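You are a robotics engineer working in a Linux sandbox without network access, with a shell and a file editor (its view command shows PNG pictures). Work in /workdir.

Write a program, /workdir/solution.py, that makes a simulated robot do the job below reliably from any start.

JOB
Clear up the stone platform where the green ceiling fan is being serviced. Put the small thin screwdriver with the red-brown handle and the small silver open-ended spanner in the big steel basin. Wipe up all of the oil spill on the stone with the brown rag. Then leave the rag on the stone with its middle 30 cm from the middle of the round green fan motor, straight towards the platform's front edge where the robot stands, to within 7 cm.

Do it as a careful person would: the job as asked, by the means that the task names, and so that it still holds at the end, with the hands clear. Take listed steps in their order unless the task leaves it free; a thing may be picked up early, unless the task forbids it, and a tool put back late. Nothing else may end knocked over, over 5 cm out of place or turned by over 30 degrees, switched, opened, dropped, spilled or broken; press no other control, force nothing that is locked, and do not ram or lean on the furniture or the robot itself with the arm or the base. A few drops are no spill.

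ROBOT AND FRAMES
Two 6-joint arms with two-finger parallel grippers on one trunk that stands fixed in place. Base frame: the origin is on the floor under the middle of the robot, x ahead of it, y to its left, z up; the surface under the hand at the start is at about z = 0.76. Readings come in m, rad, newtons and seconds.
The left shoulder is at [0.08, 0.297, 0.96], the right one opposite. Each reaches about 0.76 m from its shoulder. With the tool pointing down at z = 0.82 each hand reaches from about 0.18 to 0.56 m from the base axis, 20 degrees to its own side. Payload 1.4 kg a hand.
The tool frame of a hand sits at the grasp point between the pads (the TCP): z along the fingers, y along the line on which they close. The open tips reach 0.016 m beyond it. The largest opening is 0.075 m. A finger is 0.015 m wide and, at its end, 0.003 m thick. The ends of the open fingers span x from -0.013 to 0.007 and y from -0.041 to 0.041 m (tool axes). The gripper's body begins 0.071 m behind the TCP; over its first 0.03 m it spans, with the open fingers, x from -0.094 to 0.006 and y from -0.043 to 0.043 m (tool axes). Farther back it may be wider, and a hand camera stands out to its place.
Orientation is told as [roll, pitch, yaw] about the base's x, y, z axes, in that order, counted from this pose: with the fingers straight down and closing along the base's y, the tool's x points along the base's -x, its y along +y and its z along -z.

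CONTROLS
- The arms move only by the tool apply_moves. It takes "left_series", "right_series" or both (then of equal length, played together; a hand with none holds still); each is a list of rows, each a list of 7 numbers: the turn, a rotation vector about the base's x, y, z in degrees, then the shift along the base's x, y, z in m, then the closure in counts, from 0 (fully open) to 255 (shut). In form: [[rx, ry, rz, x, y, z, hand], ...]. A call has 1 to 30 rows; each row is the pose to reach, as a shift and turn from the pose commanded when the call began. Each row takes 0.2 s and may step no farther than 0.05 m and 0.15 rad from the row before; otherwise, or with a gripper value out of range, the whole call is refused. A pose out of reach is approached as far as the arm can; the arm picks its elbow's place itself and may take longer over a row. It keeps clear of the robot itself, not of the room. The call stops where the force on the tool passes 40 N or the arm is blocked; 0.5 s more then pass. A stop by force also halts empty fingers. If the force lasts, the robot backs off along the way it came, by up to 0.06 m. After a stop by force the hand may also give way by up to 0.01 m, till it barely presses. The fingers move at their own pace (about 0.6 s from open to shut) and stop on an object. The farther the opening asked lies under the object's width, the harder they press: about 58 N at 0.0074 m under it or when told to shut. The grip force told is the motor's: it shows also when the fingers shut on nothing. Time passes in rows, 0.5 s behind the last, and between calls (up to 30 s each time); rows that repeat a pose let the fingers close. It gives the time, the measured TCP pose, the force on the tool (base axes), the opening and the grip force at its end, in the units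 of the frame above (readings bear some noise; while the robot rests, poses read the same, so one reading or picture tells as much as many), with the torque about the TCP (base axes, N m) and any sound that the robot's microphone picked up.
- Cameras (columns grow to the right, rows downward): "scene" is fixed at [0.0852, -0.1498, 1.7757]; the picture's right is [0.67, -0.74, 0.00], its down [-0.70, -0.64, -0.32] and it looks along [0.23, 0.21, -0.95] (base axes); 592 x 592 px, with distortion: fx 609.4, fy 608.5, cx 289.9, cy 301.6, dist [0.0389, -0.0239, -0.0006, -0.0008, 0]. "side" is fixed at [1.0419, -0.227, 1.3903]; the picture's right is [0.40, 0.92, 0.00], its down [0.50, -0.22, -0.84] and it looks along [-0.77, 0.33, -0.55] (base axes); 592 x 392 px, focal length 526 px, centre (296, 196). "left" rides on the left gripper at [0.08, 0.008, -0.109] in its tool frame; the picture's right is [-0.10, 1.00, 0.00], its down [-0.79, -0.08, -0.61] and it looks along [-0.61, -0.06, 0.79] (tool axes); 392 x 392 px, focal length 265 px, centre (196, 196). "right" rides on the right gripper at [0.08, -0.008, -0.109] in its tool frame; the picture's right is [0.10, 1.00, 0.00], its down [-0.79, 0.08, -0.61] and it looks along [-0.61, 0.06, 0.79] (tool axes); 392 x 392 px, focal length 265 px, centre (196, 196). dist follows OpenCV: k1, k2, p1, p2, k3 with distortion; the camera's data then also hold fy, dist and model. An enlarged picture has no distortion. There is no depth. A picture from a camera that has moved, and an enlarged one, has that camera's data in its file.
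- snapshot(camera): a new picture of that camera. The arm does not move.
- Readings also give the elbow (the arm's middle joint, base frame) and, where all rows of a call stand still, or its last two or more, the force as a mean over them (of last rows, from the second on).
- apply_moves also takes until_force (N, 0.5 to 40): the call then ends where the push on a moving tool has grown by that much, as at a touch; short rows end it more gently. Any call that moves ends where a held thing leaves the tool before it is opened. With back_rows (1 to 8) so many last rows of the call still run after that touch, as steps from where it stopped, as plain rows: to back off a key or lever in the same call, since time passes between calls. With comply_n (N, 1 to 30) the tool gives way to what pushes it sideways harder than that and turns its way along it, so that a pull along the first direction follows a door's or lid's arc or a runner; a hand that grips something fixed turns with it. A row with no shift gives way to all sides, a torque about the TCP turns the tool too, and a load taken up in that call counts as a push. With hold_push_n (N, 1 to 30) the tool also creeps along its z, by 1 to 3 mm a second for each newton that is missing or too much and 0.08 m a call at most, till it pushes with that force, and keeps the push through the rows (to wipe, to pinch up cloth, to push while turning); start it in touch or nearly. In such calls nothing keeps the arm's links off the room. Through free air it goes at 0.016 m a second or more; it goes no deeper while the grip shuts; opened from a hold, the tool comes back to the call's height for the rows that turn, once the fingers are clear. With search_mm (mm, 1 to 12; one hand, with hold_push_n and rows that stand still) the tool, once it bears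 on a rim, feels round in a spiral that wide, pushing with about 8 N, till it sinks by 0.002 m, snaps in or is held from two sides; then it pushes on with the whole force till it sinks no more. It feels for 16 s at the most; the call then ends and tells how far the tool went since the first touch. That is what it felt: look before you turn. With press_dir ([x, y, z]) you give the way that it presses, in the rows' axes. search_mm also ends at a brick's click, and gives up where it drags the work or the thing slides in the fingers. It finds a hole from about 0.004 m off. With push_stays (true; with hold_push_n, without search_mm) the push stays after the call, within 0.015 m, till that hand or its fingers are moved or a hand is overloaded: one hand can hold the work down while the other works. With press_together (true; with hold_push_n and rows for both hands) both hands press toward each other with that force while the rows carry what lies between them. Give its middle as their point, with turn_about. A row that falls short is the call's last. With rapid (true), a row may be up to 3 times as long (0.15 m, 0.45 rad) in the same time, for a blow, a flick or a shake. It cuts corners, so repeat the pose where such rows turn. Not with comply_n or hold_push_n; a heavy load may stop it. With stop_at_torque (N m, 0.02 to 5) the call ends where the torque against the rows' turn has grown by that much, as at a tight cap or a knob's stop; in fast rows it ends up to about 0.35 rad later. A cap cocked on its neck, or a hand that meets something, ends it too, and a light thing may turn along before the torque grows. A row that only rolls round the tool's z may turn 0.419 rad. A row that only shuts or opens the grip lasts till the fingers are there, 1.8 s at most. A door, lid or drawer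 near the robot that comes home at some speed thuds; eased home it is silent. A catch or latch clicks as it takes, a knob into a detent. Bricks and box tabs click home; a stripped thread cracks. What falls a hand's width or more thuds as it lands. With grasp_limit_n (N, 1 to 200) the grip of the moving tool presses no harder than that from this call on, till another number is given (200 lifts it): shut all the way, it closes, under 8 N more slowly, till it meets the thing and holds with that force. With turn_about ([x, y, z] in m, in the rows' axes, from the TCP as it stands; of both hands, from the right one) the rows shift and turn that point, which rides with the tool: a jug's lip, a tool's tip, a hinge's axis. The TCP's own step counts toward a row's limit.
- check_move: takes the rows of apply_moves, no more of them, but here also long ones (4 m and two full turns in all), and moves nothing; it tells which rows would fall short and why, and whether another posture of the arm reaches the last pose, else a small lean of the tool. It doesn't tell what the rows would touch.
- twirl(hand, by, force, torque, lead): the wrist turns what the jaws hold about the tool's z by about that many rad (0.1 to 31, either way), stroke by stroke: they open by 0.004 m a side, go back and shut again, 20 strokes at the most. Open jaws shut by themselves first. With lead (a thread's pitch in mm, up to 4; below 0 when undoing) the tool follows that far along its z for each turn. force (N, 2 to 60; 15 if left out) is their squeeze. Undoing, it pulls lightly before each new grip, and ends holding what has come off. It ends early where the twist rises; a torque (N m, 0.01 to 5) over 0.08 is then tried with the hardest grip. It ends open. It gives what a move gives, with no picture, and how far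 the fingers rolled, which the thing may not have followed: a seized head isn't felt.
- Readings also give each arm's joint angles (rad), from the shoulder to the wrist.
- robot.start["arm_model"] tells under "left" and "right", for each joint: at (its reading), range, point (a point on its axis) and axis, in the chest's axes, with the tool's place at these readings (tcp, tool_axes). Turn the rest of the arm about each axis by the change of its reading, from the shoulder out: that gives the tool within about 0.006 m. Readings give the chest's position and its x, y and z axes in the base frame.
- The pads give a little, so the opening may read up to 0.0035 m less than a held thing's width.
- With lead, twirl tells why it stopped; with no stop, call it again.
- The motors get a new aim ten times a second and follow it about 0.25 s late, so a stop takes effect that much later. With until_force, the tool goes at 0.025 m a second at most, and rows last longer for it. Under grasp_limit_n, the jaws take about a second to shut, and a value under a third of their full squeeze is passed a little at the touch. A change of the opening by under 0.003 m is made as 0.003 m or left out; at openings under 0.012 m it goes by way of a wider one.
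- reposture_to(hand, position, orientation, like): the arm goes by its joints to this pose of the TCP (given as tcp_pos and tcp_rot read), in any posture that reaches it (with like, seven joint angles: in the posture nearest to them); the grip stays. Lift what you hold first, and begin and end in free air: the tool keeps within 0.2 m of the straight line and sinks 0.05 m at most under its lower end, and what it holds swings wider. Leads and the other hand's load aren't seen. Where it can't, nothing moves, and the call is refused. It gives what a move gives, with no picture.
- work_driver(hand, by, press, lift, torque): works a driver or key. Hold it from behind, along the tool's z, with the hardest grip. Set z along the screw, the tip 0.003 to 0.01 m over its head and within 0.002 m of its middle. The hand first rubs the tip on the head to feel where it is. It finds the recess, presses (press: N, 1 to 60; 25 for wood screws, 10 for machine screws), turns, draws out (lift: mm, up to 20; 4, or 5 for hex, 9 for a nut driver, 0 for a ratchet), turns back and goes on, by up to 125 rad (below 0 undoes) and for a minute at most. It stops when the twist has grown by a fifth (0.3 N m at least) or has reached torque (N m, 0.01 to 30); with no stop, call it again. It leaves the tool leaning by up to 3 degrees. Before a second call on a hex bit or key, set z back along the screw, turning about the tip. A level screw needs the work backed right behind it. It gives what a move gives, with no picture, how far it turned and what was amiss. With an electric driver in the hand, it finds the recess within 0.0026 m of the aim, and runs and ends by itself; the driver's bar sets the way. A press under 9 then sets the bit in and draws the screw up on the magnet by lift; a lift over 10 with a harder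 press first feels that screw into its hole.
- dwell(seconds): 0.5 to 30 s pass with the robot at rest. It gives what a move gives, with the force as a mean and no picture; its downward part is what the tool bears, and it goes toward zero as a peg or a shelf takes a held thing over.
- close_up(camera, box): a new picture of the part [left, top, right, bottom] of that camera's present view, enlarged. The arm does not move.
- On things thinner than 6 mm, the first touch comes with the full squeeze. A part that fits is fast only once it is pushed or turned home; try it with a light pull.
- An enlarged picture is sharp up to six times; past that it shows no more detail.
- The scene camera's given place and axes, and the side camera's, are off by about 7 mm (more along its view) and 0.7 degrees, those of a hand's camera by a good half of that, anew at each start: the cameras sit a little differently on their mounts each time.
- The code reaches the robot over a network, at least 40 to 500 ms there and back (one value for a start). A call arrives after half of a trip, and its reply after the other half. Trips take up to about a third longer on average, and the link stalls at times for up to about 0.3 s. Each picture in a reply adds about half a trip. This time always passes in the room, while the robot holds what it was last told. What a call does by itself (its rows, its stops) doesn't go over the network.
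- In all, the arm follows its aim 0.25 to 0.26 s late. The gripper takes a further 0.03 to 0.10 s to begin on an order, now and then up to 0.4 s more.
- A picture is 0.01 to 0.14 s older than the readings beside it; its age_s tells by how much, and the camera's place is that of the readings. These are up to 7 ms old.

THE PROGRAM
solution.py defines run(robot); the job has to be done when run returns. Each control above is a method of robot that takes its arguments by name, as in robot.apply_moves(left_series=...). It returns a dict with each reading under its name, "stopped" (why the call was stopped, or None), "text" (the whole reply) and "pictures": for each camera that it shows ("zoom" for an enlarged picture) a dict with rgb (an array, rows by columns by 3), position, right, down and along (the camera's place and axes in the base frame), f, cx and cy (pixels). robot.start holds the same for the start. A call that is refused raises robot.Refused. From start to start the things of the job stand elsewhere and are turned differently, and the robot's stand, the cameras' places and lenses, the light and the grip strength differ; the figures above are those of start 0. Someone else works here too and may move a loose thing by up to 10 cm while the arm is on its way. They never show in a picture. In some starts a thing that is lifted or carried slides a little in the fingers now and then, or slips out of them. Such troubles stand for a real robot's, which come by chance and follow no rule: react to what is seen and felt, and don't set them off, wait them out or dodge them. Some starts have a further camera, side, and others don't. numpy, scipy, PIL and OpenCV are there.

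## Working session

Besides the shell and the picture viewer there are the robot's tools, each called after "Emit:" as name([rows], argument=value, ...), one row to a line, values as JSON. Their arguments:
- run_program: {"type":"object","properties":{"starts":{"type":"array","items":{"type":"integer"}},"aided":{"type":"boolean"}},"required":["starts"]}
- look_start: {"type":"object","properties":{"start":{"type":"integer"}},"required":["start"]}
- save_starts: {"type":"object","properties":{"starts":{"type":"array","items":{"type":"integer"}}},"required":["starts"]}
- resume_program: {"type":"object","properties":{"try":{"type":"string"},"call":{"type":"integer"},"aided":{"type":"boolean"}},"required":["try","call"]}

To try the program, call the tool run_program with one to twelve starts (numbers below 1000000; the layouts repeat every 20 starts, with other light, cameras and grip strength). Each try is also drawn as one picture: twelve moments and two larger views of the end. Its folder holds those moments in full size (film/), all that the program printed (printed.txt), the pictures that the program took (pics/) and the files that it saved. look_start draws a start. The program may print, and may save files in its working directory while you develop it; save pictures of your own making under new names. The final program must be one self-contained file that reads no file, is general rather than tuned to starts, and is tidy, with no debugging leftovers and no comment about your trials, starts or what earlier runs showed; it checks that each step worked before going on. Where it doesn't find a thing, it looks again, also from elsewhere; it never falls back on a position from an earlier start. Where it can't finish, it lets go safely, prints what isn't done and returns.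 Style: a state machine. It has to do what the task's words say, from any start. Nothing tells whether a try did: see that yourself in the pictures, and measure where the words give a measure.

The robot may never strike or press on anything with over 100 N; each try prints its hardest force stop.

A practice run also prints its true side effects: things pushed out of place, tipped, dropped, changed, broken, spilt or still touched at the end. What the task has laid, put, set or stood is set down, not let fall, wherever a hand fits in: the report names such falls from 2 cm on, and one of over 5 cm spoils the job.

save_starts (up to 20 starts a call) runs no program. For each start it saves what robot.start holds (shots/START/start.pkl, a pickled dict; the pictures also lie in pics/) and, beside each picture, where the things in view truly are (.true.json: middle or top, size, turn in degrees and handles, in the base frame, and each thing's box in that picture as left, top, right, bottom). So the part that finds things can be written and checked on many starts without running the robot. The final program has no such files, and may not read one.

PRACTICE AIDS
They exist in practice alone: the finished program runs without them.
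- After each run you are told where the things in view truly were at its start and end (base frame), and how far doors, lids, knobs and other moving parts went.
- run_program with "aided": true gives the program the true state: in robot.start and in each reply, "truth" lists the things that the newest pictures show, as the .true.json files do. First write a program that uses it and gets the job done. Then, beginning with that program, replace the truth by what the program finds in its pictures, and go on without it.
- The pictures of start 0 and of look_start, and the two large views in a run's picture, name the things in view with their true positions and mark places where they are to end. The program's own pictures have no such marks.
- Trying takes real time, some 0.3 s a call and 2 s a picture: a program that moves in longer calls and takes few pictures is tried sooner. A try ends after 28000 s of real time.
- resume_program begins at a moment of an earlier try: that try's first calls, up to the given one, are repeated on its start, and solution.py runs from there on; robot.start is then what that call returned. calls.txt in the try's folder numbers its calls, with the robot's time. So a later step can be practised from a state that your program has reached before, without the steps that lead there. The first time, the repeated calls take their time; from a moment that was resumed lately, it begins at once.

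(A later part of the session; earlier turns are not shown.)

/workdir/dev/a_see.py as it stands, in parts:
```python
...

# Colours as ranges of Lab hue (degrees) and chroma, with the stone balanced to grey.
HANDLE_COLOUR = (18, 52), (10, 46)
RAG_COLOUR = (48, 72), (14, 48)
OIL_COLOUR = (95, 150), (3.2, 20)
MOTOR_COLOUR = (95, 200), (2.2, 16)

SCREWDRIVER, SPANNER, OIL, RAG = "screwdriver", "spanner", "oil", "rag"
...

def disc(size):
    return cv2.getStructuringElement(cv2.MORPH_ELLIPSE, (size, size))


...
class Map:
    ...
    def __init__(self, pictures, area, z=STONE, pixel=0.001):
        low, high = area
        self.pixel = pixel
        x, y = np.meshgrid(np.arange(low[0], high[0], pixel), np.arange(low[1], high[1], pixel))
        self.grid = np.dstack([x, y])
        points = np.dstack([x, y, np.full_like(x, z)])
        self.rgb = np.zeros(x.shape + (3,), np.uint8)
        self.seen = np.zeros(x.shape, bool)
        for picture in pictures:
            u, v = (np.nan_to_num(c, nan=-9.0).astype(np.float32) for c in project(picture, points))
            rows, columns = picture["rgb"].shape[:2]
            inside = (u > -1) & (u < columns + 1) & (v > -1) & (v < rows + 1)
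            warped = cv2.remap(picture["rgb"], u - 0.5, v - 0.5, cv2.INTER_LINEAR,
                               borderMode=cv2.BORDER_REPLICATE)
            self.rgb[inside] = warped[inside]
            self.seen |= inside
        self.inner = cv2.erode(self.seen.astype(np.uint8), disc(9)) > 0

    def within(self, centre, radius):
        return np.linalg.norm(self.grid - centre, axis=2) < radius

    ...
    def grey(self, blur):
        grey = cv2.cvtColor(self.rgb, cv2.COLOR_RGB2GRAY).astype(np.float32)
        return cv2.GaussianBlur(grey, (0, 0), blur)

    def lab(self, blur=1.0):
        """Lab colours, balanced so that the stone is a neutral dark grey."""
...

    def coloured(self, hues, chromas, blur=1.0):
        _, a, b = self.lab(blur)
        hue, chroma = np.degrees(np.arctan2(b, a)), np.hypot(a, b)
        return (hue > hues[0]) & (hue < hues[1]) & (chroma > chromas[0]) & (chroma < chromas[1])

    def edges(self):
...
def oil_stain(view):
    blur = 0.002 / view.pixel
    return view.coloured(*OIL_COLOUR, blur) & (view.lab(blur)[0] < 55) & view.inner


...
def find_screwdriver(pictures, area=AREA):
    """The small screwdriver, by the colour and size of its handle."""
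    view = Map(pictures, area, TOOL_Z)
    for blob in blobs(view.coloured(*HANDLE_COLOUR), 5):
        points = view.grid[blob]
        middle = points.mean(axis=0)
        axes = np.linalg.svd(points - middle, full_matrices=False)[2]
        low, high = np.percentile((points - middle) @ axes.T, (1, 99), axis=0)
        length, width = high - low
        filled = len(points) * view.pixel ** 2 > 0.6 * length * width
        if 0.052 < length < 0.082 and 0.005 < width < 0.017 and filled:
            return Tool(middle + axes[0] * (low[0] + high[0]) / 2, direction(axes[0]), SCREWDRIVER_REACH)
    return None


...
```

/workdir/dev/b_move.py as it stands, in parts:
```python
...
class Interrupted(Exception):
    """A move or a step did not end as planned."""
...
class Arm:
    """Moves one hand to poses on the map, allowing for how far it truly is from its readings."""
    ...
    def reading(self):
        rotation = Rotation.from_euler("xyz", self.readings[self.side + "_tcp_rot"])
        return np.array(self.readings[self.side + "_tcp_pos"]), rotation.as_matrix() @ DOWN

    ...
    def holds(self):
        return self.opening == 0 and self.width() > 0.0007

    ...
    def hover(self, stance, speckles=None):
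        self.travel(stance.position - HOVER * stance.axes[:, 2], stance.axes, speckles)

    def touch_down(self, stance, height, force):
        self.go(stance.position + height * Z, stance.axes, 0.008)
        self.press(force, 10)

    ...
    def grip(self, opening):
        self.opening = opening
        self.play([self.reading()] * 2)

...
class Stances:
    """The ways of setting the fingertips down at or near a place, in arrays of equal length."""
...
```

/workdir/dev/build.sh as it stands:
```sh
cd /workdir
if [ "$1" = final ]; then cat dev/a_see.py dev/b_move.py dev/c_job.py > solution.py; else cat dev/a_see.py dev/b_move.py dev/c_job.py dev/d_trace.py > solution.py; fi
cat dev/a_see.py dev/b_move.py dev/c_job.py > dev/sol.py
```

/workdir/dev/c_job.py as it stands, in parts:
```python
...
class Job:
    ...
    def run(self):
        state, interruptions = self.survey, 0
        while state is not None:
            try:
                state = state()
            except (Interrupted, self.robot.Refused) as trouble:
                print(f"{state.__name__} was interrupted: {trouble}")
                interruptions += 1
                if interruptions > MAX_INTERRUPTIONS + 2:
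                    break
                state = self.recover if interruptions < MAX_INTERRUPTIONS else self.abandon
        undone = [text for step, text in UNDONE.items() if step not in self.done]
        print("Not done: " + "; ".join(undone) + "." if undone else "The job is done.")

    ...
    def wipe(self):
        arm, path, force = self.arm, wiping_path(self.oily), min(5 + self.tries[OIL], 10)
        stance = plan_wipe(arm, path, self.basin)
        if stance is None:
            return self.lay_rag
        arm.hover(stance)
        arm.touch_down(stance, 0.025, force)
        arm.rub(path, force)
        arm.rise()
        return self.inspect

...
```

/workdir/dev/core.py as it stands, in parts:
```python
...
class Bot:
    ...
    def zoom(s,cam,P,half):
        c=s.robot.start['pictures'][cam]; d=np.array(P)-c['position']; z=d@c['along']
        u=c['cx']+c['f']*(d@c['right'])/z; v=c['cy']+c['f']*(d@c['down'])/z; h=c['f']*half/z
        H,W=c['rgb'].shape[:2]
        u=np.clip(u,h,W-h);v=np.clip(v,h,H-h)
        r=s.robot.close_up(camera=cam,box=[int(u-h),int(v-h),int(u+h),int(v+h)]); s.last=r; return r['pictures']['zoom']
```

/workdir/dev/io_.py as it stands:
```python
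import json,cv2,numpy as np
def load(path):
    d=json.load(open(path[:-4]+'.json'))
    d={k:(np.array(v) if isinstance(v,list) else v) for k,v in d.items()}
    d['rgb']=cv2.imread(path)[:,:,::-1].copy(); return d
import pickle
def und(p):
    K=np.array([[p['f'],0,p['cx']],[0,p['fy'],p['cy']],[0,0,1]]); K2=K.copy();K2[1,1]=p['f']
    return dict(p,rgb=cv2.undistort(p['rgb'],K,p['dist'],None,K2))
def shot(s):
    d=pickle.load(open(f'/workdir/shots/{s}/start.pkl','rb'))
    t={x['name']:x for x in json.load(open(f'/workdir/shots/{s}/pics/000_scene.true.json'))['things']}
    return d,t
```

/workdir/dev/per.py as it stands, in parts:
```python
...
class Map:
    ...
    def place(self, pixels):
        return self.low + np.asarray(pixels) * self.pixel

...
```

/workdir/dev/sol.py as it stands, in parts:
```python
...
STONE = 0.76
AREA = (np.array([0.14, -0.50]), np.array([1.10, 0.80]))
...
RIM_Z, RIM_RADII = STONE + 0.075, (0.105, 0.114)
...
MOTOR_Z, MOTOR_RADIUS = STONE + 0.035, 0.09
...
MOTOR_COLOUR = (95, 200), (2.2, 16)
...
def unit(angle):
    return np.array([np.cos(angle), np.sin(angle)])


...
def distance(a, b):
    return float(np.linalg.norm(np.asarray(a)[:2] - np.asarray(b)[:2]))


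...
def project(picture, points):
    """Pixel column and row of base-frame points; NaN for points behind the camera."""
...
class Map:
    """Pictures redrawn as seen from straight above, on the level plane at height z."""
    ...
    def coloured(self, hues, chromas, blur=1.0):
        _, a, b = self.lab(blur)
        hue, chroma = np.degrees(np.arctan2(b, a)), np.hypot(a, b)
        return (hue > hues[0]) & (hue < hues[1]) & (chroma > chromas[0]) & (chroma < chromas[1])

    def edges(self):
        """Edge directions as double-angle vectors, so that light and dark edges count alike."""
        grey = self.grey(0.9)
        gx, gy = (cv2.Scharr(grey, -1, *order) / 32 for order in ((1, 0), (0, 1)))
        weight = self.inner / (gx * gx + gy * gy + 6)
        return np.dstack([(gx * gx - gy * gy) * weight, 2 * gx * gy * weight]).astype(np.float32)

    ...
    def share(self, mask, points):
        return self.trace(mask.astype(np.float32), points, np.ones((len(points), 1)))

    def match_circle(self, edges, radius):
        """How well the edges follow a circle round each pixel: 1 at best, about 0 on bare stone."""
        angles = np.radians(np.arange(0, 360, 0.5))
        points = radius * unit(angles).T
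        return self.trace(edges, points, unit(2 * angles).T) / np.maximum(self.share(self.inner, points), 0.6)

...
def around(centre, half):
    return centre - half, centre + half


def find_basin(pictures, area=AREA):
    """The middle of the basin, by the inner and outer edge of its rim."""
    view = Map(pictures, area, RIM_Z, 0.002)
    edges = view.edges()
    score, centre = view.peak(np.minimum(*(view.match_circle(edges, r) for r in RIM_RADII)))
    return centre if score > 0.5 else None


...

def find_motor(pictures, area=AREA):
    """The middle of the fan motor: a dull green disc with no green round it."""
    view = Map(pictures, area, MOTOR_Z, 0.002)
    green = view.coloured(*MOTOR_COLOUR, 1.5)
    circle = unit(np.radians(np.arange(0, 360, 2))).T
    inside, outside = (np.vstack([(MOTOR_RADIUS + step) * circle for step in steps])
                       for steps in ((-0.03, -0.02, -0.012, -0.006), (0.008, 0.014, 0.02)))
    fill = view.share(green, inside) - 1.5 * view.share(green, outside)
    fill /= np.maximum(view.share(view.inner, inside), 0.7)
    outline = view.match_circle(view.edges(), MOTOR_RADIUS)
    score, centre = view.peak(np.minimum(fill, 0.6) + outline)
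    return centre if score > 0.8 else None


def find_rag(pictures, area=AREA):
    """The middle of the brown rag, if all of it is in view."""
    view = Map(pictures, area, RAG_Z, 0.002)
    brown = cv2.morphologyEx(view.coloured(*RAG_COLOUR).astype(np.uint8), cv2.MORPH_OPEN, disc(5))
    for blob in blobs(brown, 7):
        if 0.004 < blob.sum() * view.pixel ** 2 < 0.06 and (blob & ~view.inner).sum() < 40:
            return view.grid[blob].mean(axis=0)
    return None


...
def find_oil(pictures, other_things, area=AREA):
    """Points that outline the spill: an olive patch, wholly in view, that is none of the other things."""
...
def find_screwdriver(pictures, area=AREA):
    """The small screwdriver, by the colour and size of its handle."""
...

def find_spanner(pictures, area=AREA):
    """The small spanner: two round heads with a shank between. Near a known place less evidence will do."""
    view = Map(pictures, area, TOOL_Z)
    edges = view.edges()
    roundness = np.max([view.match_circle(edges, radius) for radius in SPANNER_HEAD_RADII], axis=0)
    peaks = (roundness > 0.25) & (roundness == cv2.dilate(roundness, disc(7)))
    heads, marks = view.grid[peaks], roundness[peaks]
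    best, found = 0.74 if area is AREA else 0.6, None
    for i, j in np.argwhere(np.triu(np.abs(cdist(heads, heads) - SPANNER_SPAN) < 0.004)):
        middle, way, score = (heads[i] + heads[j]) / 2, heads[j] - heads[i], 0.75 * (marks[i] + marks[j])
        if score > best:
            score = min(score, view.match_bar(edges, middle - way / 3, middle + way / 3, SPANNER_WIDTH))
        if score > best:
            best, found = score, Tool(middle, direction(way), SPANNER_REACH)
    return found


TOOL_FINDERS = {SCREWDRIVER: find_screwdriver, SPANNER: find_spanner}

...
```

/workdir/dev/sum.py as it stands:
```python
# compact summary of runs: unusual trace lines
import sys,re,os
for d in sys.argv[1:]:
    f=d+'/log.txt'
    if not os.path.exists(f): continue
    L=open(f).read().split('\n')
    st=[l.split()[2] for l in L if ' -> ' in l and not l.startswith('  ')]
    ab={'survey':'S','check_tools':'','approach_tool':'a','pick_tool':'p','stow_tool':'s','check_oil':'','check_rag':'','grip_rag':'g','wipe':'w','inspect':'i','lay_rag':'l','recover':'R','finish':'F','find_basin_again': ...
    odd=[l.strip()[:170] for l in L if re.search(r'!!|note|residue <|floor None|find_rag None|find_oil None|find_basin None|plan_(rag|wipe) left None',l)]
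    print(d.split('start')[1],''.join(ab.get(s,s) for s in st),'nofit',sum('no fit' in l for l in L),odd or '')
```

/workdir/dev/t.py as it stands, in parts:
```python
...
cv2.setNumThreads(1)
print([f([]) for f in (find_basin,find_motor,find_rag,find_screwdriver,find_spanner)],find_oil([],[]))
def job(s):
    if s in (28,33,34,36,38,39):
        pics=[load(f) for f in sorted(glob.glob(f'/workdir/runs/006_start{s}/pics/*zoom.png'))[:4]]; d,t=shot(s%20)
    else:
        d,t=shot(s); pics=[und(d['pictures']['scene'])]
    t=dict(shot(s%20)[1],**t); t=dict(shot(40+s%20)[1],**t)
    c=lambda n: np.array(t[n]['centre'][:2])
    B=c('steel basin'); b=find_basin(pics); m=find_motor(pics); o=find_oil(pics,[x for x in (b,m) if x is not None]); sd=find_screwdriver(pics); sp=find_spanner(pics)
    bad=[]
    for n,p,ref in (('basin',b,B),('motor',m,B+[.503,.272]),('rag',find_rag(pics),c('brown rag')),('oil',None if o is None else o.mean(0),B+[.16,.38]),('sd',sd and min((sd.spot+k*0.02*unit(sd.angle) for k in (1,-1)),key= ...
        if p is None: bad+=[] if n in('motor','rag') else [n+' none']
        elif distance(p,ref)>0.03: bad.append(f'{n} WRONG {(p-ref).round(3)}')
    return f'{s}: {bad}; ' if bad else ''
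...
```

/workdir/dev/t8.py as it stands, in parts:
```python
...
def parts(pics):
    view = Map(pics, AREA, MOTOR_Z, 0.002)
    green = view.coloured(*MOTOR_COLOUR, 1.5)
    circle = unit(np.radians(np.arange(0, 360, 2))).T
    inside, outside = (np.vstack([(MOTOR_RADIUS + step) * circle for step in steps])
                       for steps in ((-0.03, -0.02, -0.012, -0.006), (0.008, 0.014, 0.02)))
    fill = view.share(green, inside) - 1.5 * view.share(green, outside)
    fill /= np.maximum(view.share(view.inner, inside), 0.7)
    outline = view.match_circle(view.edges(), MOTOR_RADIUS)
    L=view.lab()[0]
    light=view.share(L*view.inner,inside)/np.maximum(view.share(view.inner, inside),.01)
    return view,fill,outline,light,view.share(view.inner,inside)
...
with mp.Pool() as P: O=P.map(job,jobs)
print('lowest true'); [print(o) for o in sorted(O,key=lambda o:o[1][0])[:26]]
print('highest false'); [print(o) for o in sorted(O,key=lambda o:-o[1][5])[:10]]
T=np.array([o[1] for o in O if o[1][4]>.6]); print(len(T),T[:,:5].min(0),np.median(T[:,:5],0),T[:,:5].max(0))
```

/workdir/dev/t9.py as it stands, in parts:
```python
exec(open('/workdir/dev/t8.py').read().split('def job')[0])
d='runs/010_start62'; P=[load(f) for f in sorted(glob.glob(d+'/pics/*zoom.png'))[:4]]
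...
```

View /workdir/dev/v.png

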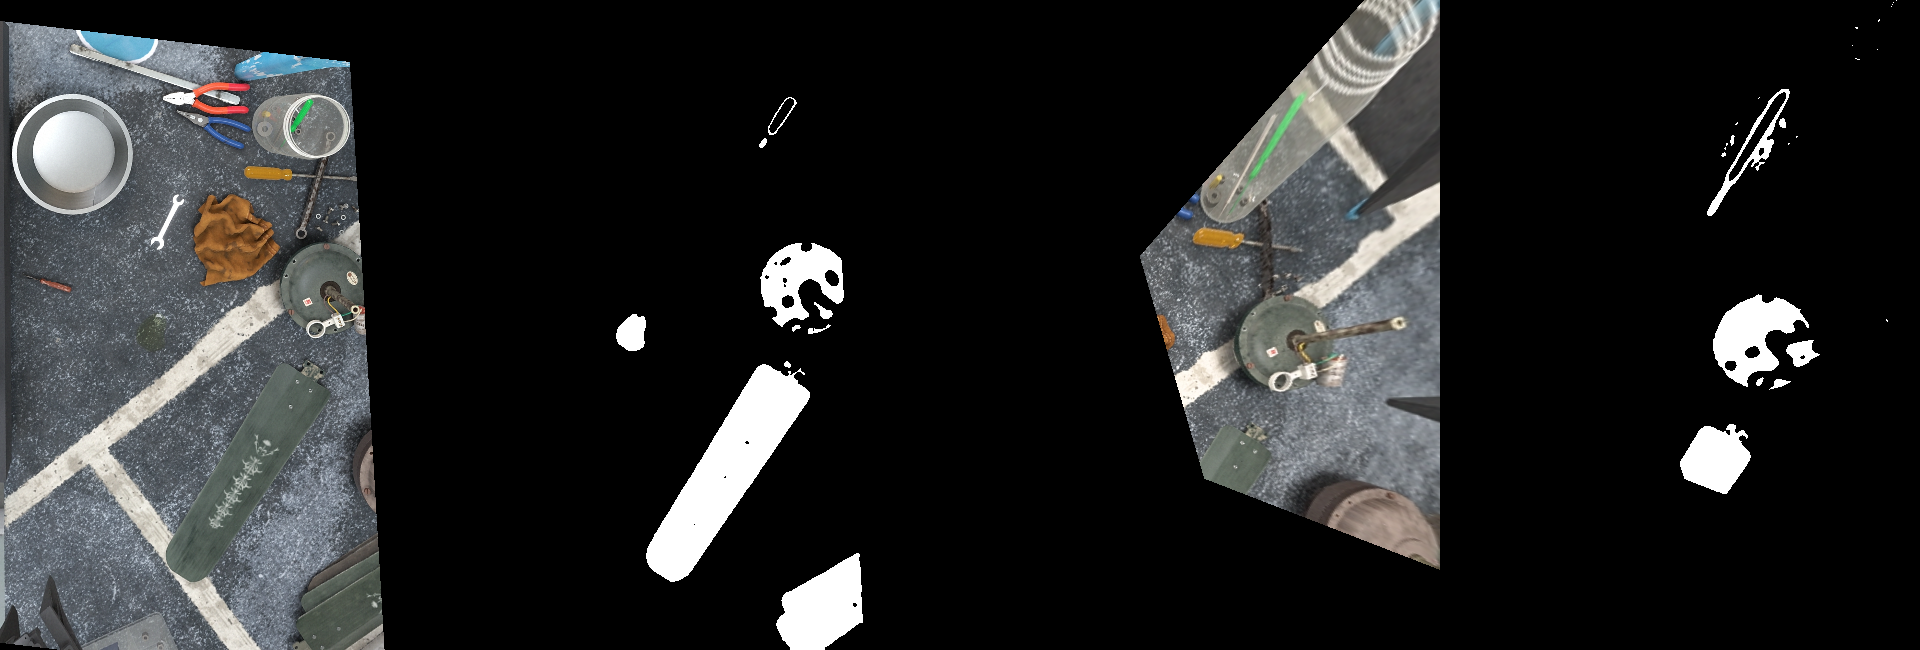

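```bash
cd /workdir && python3 - <<'EOF'
s=open('dev/a_see.py').read()
i=s.index('def find_motor'); j=s.index('def find_rag')
new='''def find_motor(pictures, area=AREA):
    """The middle of the fan motor: a dull green disc with a bare hub and no green round it."""
    view = Map(pictures, area, MOTOR_Z, 0.002)
    green = view.coloured(*MOTOR_COLOUR, 1.5)
    circle = unit(np.radians(np.arange(0, 360, 2))).T
    inside, outside = (np.vstack([(MOTOR_RADIUS + step) * circle for step in steps])
                       for steps in ((-0.03, -0.02, -0.012, -0.006), (0.008, 0.014, 0.02)))
    fill = view.share(green, inside) - 1.5 * view.share(green, outside)
    fill /= np.maximum(view.share(view.inner, inside), 0.7)
    likely = (fill > 0.4) & (view.share(green, 0.01 * circle) < 0.5)
    score, centre = view.peak(view.match_circle(view.edges(), MOTOR_RADIUS) * likely)
    return centre if score > 0.36 else None


'''
open('dev/a_see.py','w').write(s[:i]+new+s[j:])
EOF
sh dev/build.sh
cat > dev/t10.py <<'EOF'
# audit: true score and best false score of each finder, the true thing painted out
import sys,glob,re,json; sys.path.insert(0,'/workdir/dev')
import sol
from sol import *
from io_ import *
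import multiprocessing as mp
cv2.setNumThreads(1)
last=[0]
_p=Map.peak
def peak(self,s):
    r=_p(self,s); last[0]=r[0]; return r
Map.peak=peak
src=open('dev/a_see.py').read(); i=src.index('def find_spanner'); j=src.index('TOOL_FINDERS')
exec(src[i:j].replace('find_spanner','sp_score').replace('0.74 if area is AREA else 0.6','0.3').replace('return found','return best,found'))
def paint(pics,c,r,z):
    out=[]
    for p in pics:
        u,v=project(p,np.insert(c+r*unit(np.arange(40)*np.pi/20).T,2,z,axis=1)); rgb=p['rgb'].copy()
        cv2.fillPoly(rgb,[np.column_stack([u,v]).astype(np.int32)],np.median(rgb.reshape(-1,3),0).tolist()); out.append(dict(p,rgb=rgb))
    return out
def job(a):
    name,s,fs=a
    P=[load(f) for f in fs]
    t=dict(shot(40+s%20)[1],**shot(s%20)[1]); c=lambda n: np.array(t[n]['centre'][:2]); B=c('steel basin'); M=B+[.503,.272]; o={}
    b=find_basin(P); o['basin']=last[0]; find_basin(paint(P,B,.135,RIM_Z)); o['basinF']=last[0]
    m=find_motor(P); o['motor']=last[0] if m is not None and distance(m,M)<.03 else (np.nan if m is None else -1); o['motor err']=np.nan if m is None else distance(m-b,M-B)
    find_motor(paint(P,M,.12,MOTOR_Z)); o['motorF']=last[0]
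    sc,f=sp_score(P); o['span']=sc if f and distance(f.spot,c('small spanner'))<.03 else -1
    o['spanF']=sp_score(paint(P,c('small spanner'),.05,STONE))[0]
    odd=[]
    for n,f,cc,r in (('rag',find_rag,c('brown rag'),.13),('sd',find_screwdriver,c('small screwdriver'),.07),('oil',lambda p:find_oil(p,[x for x in (b,m) if x is not None]),B+[.16,.38],.065)):
        if f(P) is None: odd.append(n+' missed')
        x=f(paint(P,cc,r,STONE))
        if x is not None: odd.append((n+' FALSE',(np.atleast_2d(x.spot if n=='sd' else x).mean(0)-B).round(2).tolist()))
    return name,o,odd
jobs=[]
for d in sorted(glob.glob('runs/00[689]_*')+glob.glob('runs/0[1-9]*')):
    Z=sorted(glob.glob(d+'/pics/*zoom.png')); s=int(d.split('start')[1])
    if len(Z)>=4: jobs.append((d[5:],s,Z[:4]))
with mp.Pool() as P: O=P.map(job,jobs)
print(len(O))
for k in O[0][1]:
    v=np.array([o[1][k] for o in O]); w=np.sort(v[~np.isnan(v)]); print(k,'nan',np.isnan(v).sum(),'low',w[:4].round(3),'high',w[-4:].round(3))
for o in O:
    if o[2]: print(o[0],o[2])
EOF
python3 dev/t10.py; python3 dev/t.py
```

```text
27
basin nan 0 low [0.884 0.902 0.904 0.94 ] high [0.988 0.988 0.989 0.99 ]
basinF nan 0 low [0.265 0.285 0.285 0.289] high [0.352 0.359 0.366 0.38 ]
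motor nan 4 low [-1.     0.498  0.504  0.524] high [0.674 0.684 0.709 0.727]
motor err nan 4 low [0.001 0.002 0.002 0.003] high [0.011 0.013 0.014 0.014]
motorF nan 0 low [-0. -0. -0. -0.] high [-0.     0.115  0.392  0.759]
span nan 0 low [0.909 0.933 0.941 0.943] high [0.989 0.989 0.989 0.991]
spanF nan 0 low [0.567 0.571 0.571 0.574] high [0.636 0.638 0.642 0.659]
006_start34 ['rag missed']
010_start89 [('sd FALSE', [-0.02, -0.31])]
010_start95 [('sd FALSE', [-0.03, -0.32])]
[None, None, None, None, None] None
1: ['oil none']; 19: ['sd none', 'sp none']; 40: ['sp none']; 44: ['sp none']; 
```

```bash
cd /workdir && cat > dev/t11.py <<'EOF'
exec(open('/workdir/dev/t10.py').read().split('def job')[0])
ims=[]
for d in sorted(glob.glob('runs/00[689]_*')+glob.glob('runs/0[1-9]*')):
    Z=sorted(glob.glob(d+'/pics/*zoom.png')); s=int(d.split('start')[1])
    if len(Z)<4: continue
    P=[load(f) for f in Z[:4]]; t=dict(shot(40+s%20)[1],**shot(s%20)[1]); c=lambda n: np.array(t[n]['centre'][:2]); B=c('steel basin'); M=B+[.503,.272]
    Q=paint(P,M,.12,MOTOR_Z); m=find_motor(Q)
    if m is not None: print(d,m-M,last); ims.append(Map(Q,around(m,.2)).rgb[:400,:400,::-1])
    if s in (89,95):
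        Q=paint(P,c('small screwdriver'),.07,STONE); x=find_screwdriver(Q); ims.append(Map(Q,around(x.spot,.2)).rgb[:400,:400,::-1])
cv2.imwrite('dev/v.png',np.hstack(ims))
EOF
python3 dev/t11.py
```

```text
runs/006_start36 [-0.519 -0.274] [0.759000837802887]
runs/009_start68 [-0.541 -0.272] [0.3919147253036499]
```

View /workdir/dev/v.png

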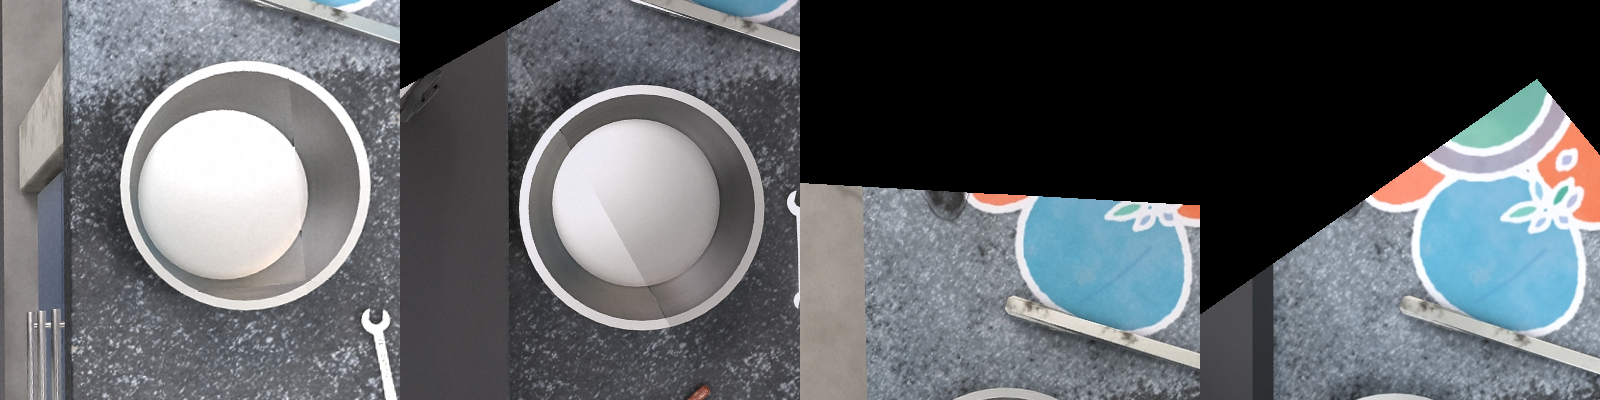

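```bash
cd /workdir && python3 - <<'EOF'
def sub(f,a,b):
    s=open(f).read(); assert s.count(a)==1,(f,a,s.count(a)); open(f,'w').write(s.replace(a,b))
A,B,C='dev/a_see.py','dev/b_move.py','dev/c_job.py'
sub(A,'''# Colours as ranges of Lab hue (degrees) and chroma, with the stone balanced to grey.
HANDLE_COLOUR = (18, 52), (10, 46)
RAG_COLOUR = (48, 72), (14, 48)
OIL_COLOUR = (95, 150), (3.2, 20)
MOTOR_COLOUR = (95, 200), (2.2, 16)
''','''# Ranges of Lab hue (degrees) and chroma, and the greatest lightness, with the stone balanced to grey.
Colour = namedtuple("Colour", "hues chromas lightness")
HANDLE_COLOUR = Colour((18, 52), (10, 46), 100)
RAG_COLOUR = Colour((48, 72), (14, 48), 100)
OIL_COLOUR = Colour((95, 150), (3.2, 20), 55)
MOTOR_COLOUR = Colour((95, 200), (2.2, 16), 55)
''')
sub(A,'''    def coloured(self, hues, chromas, blur=1.0):
        _, a, b = self.lab(blur)
        hue, chroma = np.degrees(np.arctan2(b, a)), np.hypot(a, b)
        return (hue > hues[0]) & (hue < hues[1]) & (chroma > chromas[0]) & (chroma < chromas[1])
''','''    def coloured(self, colour, blur=1.0):
        light, a, b = self.lab(blur)
        hue, chroma = np.degrees(np.arctan2(b, a)), np.hypot(a, b)
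        return between(hue, *colour.hues) & between(chroma, *colour.chromas) & (light <= colour.lightness)
''')
sub(A,'''def disc(size):''','''def between(values, low, high):
    return (values > low) & (values < high)


def disc(size):''')
sub(A,"inside = (u > -1) & (u < columns + 1) & (v > -1) & (v < rows + 1)","inside = between(u, -1, columns + 1) & between(v, -1, rows + 1)")
sub(A,'''    blur = 0.002 / view.pixel
    return view.coloured(*OIL_COLOUR, blur) & (view.lab(blur)[0] < 55) & view.inner''','''    return view.coloured(OIL_COLOUR, 0.002 / view.pixel) & view.inner''')
s=open(A).read().replace('coloured(*','coloured('); open(A,'w').write(s)
sub(A,'''        if 0.052 < length < 0.082 and 0.005 < width < 0.017 and filled:''','''        if 0.052 < length < 0.082 and 0.005 < width < 0.017 and filled and view.inner[blob].all():''')
sub(A,'''    """The small screwdriver, by the colour and size of its handle."""''','''    """The small screwdriver, by the colour and size of its handle, which has to be wholly in view."""''')
EOF
sh dev/build.sh; sed -i 's/coloured(\*/coloured(/' dev/t*.py; python3 dev/t10.py
cat > dev/t12.py <<'EOF'
exec(open('/workdir/dev/t8.py').read().split('def job')[0].replace("outline = view.match","fill=fill*(view.share(green,0.01*circle)<.5); outline = view.match"))
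def job(a):
    name,s,fs=a
    pics=[und(shot(s)[0]['pictures']['scene'])] if fs is None else [load(f) for f in fs]
    t=dict(shot(40+s%20)[1],**shot(s%20)[1]); M=np.array(t['steel basin']['centre'][:2])+[.503,.272]
    v,fill,out,light,seen=parts(pics); near=v.within(M,.05); r=[]
    c=np.unravel_index(np.argmax(np.where(near,out+fill,-9)),out.shape); r+=[fill[c],out[c],seen[c]]
    c=np.unravel_index(np.argmax(np.where(~v.within(M,.08)&(out>.3),fill,-9)),out.shape); r+=[fill[c],out[c]]
    return name,[round(float(x),2) for x in r],(v.grid[c]-M).round(2).tolist()
jobs=[(f'shot{s}',s,None) for s in list(range(20))+list(range(40,60))]
for d in sorted(glob.glob('runs/00[689]_*')+glob.glob('runs/0[1-9]*')):
    Z=sorted(glob.glob(d+'/pics/*zoom.png')); s=int(d.split('start')[1])
    if len(Z)>=4: jobs.append((d[5:],s,Z[:4]))
with mp.Pool() as P: O=P.map(job,jobs)
print('lowest true'); [print(o[:2]) for o in sorted([o for o in O if o[1][2]>.4],key=lambda o:o[1][0])[:6]]
print('highest false'); [print(o) for o in sorted(O,key=lambda o:-o[1][3])[:6]]
EOF
python3 dev/t12.py
```

```text
27
basin nan 0 low [0.884 0.902 0.904 0.94 ] high [0.988 0.988 0.989 0.99 ]
basinF nan 0 low [0.265 0.285 0.285 0.289] high [0.352 0.359 0.366 0.38 ]
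motor nan 4 low [-1.     0.498  0.504  0.524] high [0.674 0.684 0.709 0.727]
motor err nan 4 low [0.001 0.002 0.002 0.003] high [0.011 0.013 0.014 0.014]
motorF nan 0 low [-0. -0. -0. -0.] high [-0.    -0.    -0.     0.115]
span nan 0 low [0.909 0.933 0.941 0.943] high [0.989 0.989 0.989 0.991]
spanF nan 0 low [0.567 0.571 0.571 0.574] high [0.636 0.638 0.642 0.659]
006_start34 ['rag missed']
lowest true
('shot3', [0.49, 0.55, 0.43, 0.04, 0.32])
('006_start39', [0.53, 0.59, 0.47, 0.01, 0.36])
('shot59', [0.58, 0.46, 0.43, 0.12, 0.36])
('shot45', [0.61, 0.52, 0.5, 0.07, 0.3])
('shot54', [0.62, 0.53, 0.51, 0.02, 0.61])
('shot51', [0.69, 0.62, 0.6, 0.1, 0.3])
highest false
('006_start38', [0.79, 0.64, 0.63, 0.34, 0.3], [-0.22, 0.55])
('shot16', [0.0, 0.12, 0.01, 0.2, 0.35], [-0.04, -0.33])
('shot47', [0.8, 0.55, 0.73, 0.19, 0.38], [-0.48, -0.29])
('shot14', [-0.0, 0.2, 0.21, 0.17, 0.42], [-0.54, -0.26])
('shot40', [-0.0, 0.1, 0.01, 0.15, 0.33], [-0.05, -0.35])
('shot43', [0.77, 0.54, 1.0, 0.15, 0.3], [-0.02, -0.34])
```

```bash
cd /workdir && python3 - <<'EOF'
def sub(f,a,b):
    s=open(f).read(); assert s.count(a)==1,(f,a,s.count(a)); open(f,'w').write(s.replace(a,b))
A,B,C='dev/a_see.py','dev/b_move.py','dev/c_job.py'
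sub(C,"except (Interrupted, self.robot.Refused) as trouble:","except (Interrupted, self.robot.Refused, ValueError, cv2.error) as trouble:")
sub(C,'''        arm.hover(stance)
        arm.touch_down(stance, 0.025, force)
''','''        arm.hover(stance)
        if not arm.holds():
            return self.recover
        arm.touch_down(stance, 0.025, force)
''')
EOF
cat > dev/e_test.py <<'EOF'


def _harness():
    """Development only: lets go of the load at chosen moments, or forces a lean, by the basin's place."""
    G = globals(); S = {"state": None, "fired": set(), "plan": None}
    PLANS = {(0.29, -0.08): ["stow:0.45", "wipe_rub"], (0.39, -0.03): ["wipe:0.6", "lean15"],
             (0.34, -0.13): ["stow:0.7", "inspect:0.9"], (0.44, -0.03): ["lean20", "lay_rag:0.5"]}
    def state(n):
        f = getattr(Job, n)
        def g(self):
            S["state"] = n; S["step"] = self.step
            if S["plan"] is None and self.basin is not None:
                S["plan"] = PLANS[min(PLANS, key=lambda k: distance(k, self.basin))]; print("plan", S["plan"])
            return f(self)
        g.__name__ = n; setattr(Job, n, g)
    for n in "survey check_tools approach_tool pick_tool stow_tool grip_rag wipe inspect lay_rag recover".split(): state(n)
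    play = Arm.play
    def drop(self, key, poses, share, options):
        S["fired"].add(key); play(self, poses[:max(1, int(len(poses) * share))], **options)
        if options: self.play([(self.reading()[0] + 0.04 * Z, self.reading()[1])])
        self.grip(0.05); self.play([(self.reading()[0] + 0.02 * Z, self.reading()[1])]); self.grip(0)
        raise Interrupted("harness drop " + key)
    def patched(self, poses, **options):
        for key in S["plan"] or []:
            if key in S["fired"] or not self.holds(): continue
            if key == "wipe_rub" and len(poses) > 40: drop(self, key, poses, 0.1, options)
            if ":" in key and S["state"].startswith(key.split(":")[0]) and not options and distance(poses[0][0], poses[-1][0]) > 0.1:
                drop(self, key, poses, float(key.split(":")[1]), options)
        return play(self, poses, **options)
    Arm.play = patched
    init = Stances.__init__
    def forced(self, place, headings, along=(0.0,), aside=(0.0,), leans=(0.0,)):
        lean = [int(k[4:]) for k in S["plan"] or [] if k.startswith("lean")]
        if lean and len(along) == 5 and S["step"] == SPANNER: leans = (-lean[0], lean[0])
        init(self, place, headings, along, aside, leans)
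    Stances.__init__ = forced
_harness()
EOF
sh dev/build.sh; cat dev/e_test.py >> solution.py; python3 -c "import ast;ast.parse(open('solution.py').read())"; python3 dev/sum.py runs/008* runs/009*
```

```text
0 SapaapsSapsSgwilSglSF nofit 0 
11 SapapsSapsSgwilSF nofit 1 
19 SapsSapsSgwilSF nofit 0 
62 SapapsSapsSgwlSF nofit 0 
68 SapsSapsSgwilSF nofit 0 
73 SapsSapsSgwilSglSF nofit 0 
74 SapsSapsSgwilSF nofit 0 
77 SapsSapsSgwilSF nofit 0 
78 SapsSapsSgwiwilSglSF nofit 0 ['find_residue <72 pts [0.53  0.262] [0.543 0.268]>']
```

Emit:
run_program(starts=[100,106,114,112])

```text
start 100: the program ran to its end; ended at 274 s after 173 calls; force stops 0; side effects: none; picture: runs/011_start100/film.png
truly, at the start (base frame, m): small spanner middle [0.414, 0.164, 0.762], turned -173.0 degrees; steel basin middle [0.29, -0.08, 0.797], turned -90.0 degrees; small screwdriver middle [0.354, 0.258, 0.765], turned 86.0 degrees; brown rag middle [0.617, 0.1, 0.774], its own corners [[0.55, 0.193, 0.761], [0.546, 0.043, 0.761], [0.664, 0.049, 0.761], [0.697, 0.115, 0.761]], 45% lying open; platform middle top [0.5, 0.3, 0.76], turned -90.0 degrees; pry bar middle [0.458, -0.237, 0.767], turned -162.0 degrees; red pliers handle middle [0.568, -0.203, 0.773], turned to -0.0 degrees (shut 0.0, open 32.0); red pliers middle [0.56, -0.18, 0.77], turned -179.0 degrees; blue pliers handle middle [0.586, -0.14, 0.766], turned to 0.0 degrees (shut 0.0, open 32.0); blue pliers middle [0.571, -0.128, 0.766], turned -159.0 degrees; wire connector middle [0.685, -0.155, 0.772], turned -90.0 degrees; old bearing middle [0.681, -0.125, 0.769], turned -90.0 degrees; hex nut middle [0.704, -0.167, 0.767], turned -65.0 degrees; centre punch middle [0.71, -0.135, 0.802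], turned 104.0 degrees; plastic jar middle [0.715, -0.133, 0.85], turned -90.0 degrees; empty sack middle [0.695, -0.486, 0.775], its own corners [[0.521, -0.368, 0.763], [0.533, -0.616, 0.76], [0.852, -0.645, 0.761], [0.883, -0.388, 0.772]], 72% lying open
truly, at the end (base frame, m): small spanner middle [0.273, -0.079, 0.766], turned 105.0 degrees; steel basin middle [0.29, -0.08, 0.797], turned -90.0 degrees; small screwdriver middle [0.302, -0.09, 0.769], turned -66.0 degrees; brown rag middle [0.489, 0.201, 0.777], its own corners [[0.411, 0.257, 0.77], [0.427, 0.148, 0.761], [0.457, 0.223, 0.761], [0.5, 0.226, 0.761]], 25% lying open; platform middle top [0.5, 0.3, 0.76], turned -90.0 degrees; steel parts dish middle [0.27, -0.67, 0.781], turned -90.0 degrees; grease tin middle [0.31, -0.83, 0.776], turned -90.0 degrees; pry bar middle [0.458, -0.237, 0.767], turned -162.0 degrees; dusting brush middle [0.19, -0.89, 0.768], turned 82.0 degrees
truly, parts that move: red pliers handle turns from 0 (shut) to 32 (open) degrees: -0 at the start, -0 to -0 on the way, -0 at the end; blue pliers handle turns from 0 (shut) to 32 (open) degrees: 0 at the start, 0 to 0 on the way, 0 at the end; green motor shaft turns from 0 (shut) to 360 (open) degrees: -0 at the start, -0 to -0 on the way, -0 at the end
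plan ['stow:0.45', 'wipe_rub']
stow_tool was interrupted: harness drop stow:0.45
wipe was interrupted: harness drop wipe_rub
The job is done.

start 106: the program ran to its end; ended at 339 s after 220 calls; force stops 1, the hardest at 40 N; side effects: none; picture: runs/011_start106/film.png
truly, at the start (base frame, m): small spanner middle [0.46, 0.159, 0.762], turned -130.0 degrees; steel basin middle [0.39, -0.03, 0.797], turned -90.0 degrees; small screwdriver middle [0.462, 0.389, 0.765], turned 103.0 degrees; brown rag middle [0.717, 0.15, 0.774], its own corners [[0.65, 0.243, 0.761], [0.646, 0.093, 0.761], [0.764, 0.099, 0.761], [0.797, 0.165, 0.761]], 45% lying open; platform middle top [0.6, 0.35, 0.76], turned -90.0 degrees; pry bar middle [0.558, -0.187, 0.767], turned -162.0 degrees; red pliers handle middle [0.668, -0.153, 0.773], turned to -0.0 degrees (shut 0.0, open 32.0); steel parts dish middle [0.37, -0.62, 0.781], turned -90.0 degrees; red pliers middle [0.66, -0.13, 0.77], turned -179.0 degrees; blue pliers handle middle [0.686, -0.09, 0.766], turned to 0.0 degrees (shut 0.0, open 32.0); blue pliers middle [0.671, -0.078, 0.766], turned -159.0 degrees; empty sack middle [0.795, -0.436, 0.775], its own corners [[0.621, -0.318, 0.763], [0.633, -0.566, 0.76], [0.952, -0.595, 0.761], [0.983, -0.338, 0.772]], 72% lying open
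truly, at the end (base frame, m): small spanner middle [0.469, 0.151, 0.762], turned -131.0 degrees; steel basin middle [0.39, -0.03, 0.797], turned -90.0 degrees; small screwdriver middle [0.374, -0.014, 0.769], turned 134.0 degrees; brown rag middle [0.596, 0.251, 0.776], its own corners [[0.498, 0.263, 0.761], [0.497, 0.225, 0.761], [0.667, 0.241, 0.761], [0.608, 0.243, 0.762]], 34% lying open; platform middle top [0.6, 0.35, 0.76], turned -90.0 degrees; steel parts dish middle [0.37, -0.62, 0.781], turned -90.0 degrees; grease tin middle [0.41, -0.78, 0.776], turned -90.0 degrees; dusting brush middle [0.29, -0.84, 0.768], turned 82.0 degrees
truly, parts that move: red pliers handle turns from 0 (shut) to 32 (open) degrees: -0 at the start, -0 to -0 on the way, -0 at the end; blue pliers handle turns from 0 (shut) to 32 (open) degrees: 0 at the start, 0 to 0 on the way, 0 at the end; green motor shaft turns from 0 (shut) to 360 (open) degrees: -0 at the start, -0 to -0 on the way, -0 at the end
plan ['wipe:0.6', 'lean15']
pick_tool was interrupted: stopped in row 2 (left hand): the force on the tool passed its limit at 40 N (the readings are from after the stop); the commanded pose is now the measured one
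wipe was interrupted: harness drop wipe:0.6
Not done: the spanner is not in the basin.

start 114: the program ran to its end; ended at 279 s after 140 calls; force stops 0; side effects: small screwdriver was dropped, not set down; small screwdriver was let fall 13 cm into its place; picture: runs/011_start114/film.png
truly, at the start (base frame, m): small spanner middle [0.51, -0.046, 0.762], turned -123.0 degrees; steel basin middle [0.34, -0.13, 0.797], turned -90.0 degrees; small screwdriver middle [0.373, 0.14, 0.765], turned -129.0 degrees; brown rag middle [0.667, 0.05, 0.774], its own corners [[0.6, 0.143, 0.761], [0.596, -0.007, 0.761], [0.714, -0.001, 0.761], [0.747, 0.065, 0.761]], 45% lying open; platform middle top [0.55, 0.25, 0.76], turned -90.0 degrees; pry bar middle [0.508, -0.287, 0.767], turned -162.0 degrees; red pliers handle middle [0.618, -0.253, 0.773], turned to -0.0 degrees (shut 0.0, open 32.0); red pliers middle [0.61, -0.23, 0.77], turned -179.0 degrees; blue pliers handle middle [0.636, -0.19, 0.766], turned to 0.0 degrees (shut 0.0, open 32.0); blue pliers middle [0.621, -0.178, 0.766], turned -159.0 degrees; wire connector middle [0.735, -0.205, 0.772], turned -90.0 degrees; old bearing middle [0.731, -0.175, 0.769], turned -90.0 degrees; hex nut middle [0.754, -0.217, 0.767], turned -65.0 degrees; centre punch middle [0.76, -0.185, 0.802], turned 104.0 degrees; plastic jar middle [0.765, -0.183, 0.85], turned -90.0 degrees; green screwdriver middle [0.774, -0.181, 0.814], turned 103.0 degrees
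truly, at the end (base frame, m): small spanner middle [0.329, -0.112, 0.772], turned -149.0 degrees; steel basin middle [0.34, -0.13, 0.797], turned -90.0 degrees; small screwdriver middle [0.308, -0.134, 0.769], turned -61.0 degrees; brown rag middle [0.541, 0.149, 0.773], its own corners [[0.429, 0.179, 0.771], [0.452, 0.105, 0.773], [0.606, 0.101, 0.763], [0.555, 0.119, 0.761]], 36% lying open; platform middle top [0.55, 0.25, 0.76], turned -90.0 degrees; steel parts dish middle [0.32, -0.72, 0.781], turned -90.0 degrees; pry bar middle [0.508, -0.287, 0.767], turned -162.0 degrees; grease tin middle [0.36, -0.88, 0.776], turned -90.0 degrees
truly, parts that move: red pliers handle turns from 0 (shut) to 32 (open) degrees: -0 at the start, -0 to -0 on the way, -0 at the end; blue pliers handle turns from 0 (shut) to 32 (open) degrees: 0 at the start, 0 to 0 on the way, 0 at the end; parts case latch turns from 0 (shut) to 90 (open) degrees: -0 at the start, -0 to -0 on the way, -0 at the end; green motor shaft turns from 0 (shut) to 360 (open) degrees: -0 at the start, -0 to -0 on the way, -0 at the end; parts case lid turns from 0 (shut) to 115 (open) degrees: -0 at the start, -0 to -0 on the way, -0 at the end
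plan ['stow:0.7', 'inspect:0.9']
stow_tool was interrupted: harness drop stow:0.7
inspect was interrupted: harness drop inspect:0.9
The job is done.

start 112: the program ran to its end; ended at 1091 s after 648 calls; force stops 1, the hardest at 40 N; side effects: none; picture: runs/011_start112/film.png
truly, at the start (base frame, m): small spanner middle [0.534, 0.221, 0.762], turned 147.0 degrees; steel basin middle [0.44, -0.03, 0.797], turned -90.0 degrees; small screwdriver middle [0.447, 0.169, 0.765], turned -94.0 degrees; brown rag middle [0.767, 0.15, 0.774], its own corners [[0.7, 0.243, 0.761], [0.696, 0.093, 0.761], [0.814, 0.099, 0.761], [0.847, 0.165, 0.761]], 45% lying open; platform middle top [0.65, 0.35, 0.76], turned -90.0 degrees; pry bar middle [0.608, -0.187, 0.767], turned -162.0 degrees; steel parts dish middle [0.42, -0.62, 0.781], turned -90.0 degrees; red pliers handle middle [0.718, -0.153, 0.773], turned to -0.0 degrees (shut 0.0, open 32.0); red pliers middle [0.71, -0.13, 0.77], turned -179.0 degrees; blue pliers handle middle [0.736, -0.09, 0.766], turned to 0.0 degrees (shut 0.0, open 32.0); blue pliers middle [0.721, -0.078, 0.766], turned -159.0 degrees
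truly, at the end (base frame, m): small spanner middle [0.55, 0.316, 0.762], turned 175.0 degrees; steel basin middle [0.44, -0.03, 0.797], turned -90.0 degrees; small screwdriver middle [0.461, -0.036, 0.769], turned 30.0 degrees; brown rag middle [0.654, 0.24, 0.779], its own corners [[0.607, 0.239, 0.794], [0.632, 0.246, 0.793], [0.564, 0.247, 0.784], [0.616, 0.262, 0.782]], 16% lying open; platform middle top [0.65, 0.35, 0.76], turned -90.0 degrees; steel parts dish middle [0.42, -0.62, 0.781], turned -90.0 degrees; dusting brush middle [0.34, -0.84, 0.768], turned 82.0 degrees; grease tin middle [0.46, -0.78, 0.776], turned -90.0 degrees
truly, parts that move: red pliers handle turns from 0 (shut) to 32 (open) degrees: -0 at the start, -0 to -0 on the way, -0 at the end; blue pliers handle turns from 0 (shut) to 32 (open) degrees: 0 at the start, 0 to 0 on the way, 0 at the end; second middle drawer unit drawer slides from 0 (shut) to 455 (open) mm: 0 at the start, 0 to 0 on the way, 0 at the end; green motor shaft turns from 0 (shut) to 360 (open) degrees: -0 at the start, -0 to -0 on the way, -0 at the end
plan ['lean20', 'lay_rag:0.5']
wipe was interrupted: stopped in row 30 (left hand): the arm was blocked; the commanded pose is now the measured one
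wipe was interrupted: stopped in row 30 (left hand): the arm was blocked; the commanded pose is now the measured one
wipe was interrupted: stopped in row 30 (left hand): the arm was blocked; the commanded pose is now the measured one
wipe was interrupted: stopped in row 30 (left hand): the arm was blocked (hand on something outside); the commanded pose is now the measured one
wipe was interrupted: stopped in row 30 (left hand): the arm was blocked (hand on something outside); the commanded pose is now the measured one
wipe was interrupted: stopped in row 30 (left hand): the arm was blocked (hand on something outside); the commanded pose is now the measured one
wipe was interrupted: stopped in row 30 (left hand): the arm was blocked (hand on something outside); the commanded pose is now the measured one
wipe was interrupted: stopped in row 30 (left hand): the arm was blocked (hand on something outside); the commanded pose is now the measured one
wipe was interrupted: stopped in row 30 (left hand): the arm was blocked (hand on something outside); the commanded pose is now the measured one
wipe was interrupted: stopped in row 26 (left hand): the force on the tool passed its limit at 40 N (the readings are from after the stop); the commanded pose is now the measured one
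Not done: the spanner is not in the basin; the oil is not all wiped up.
```

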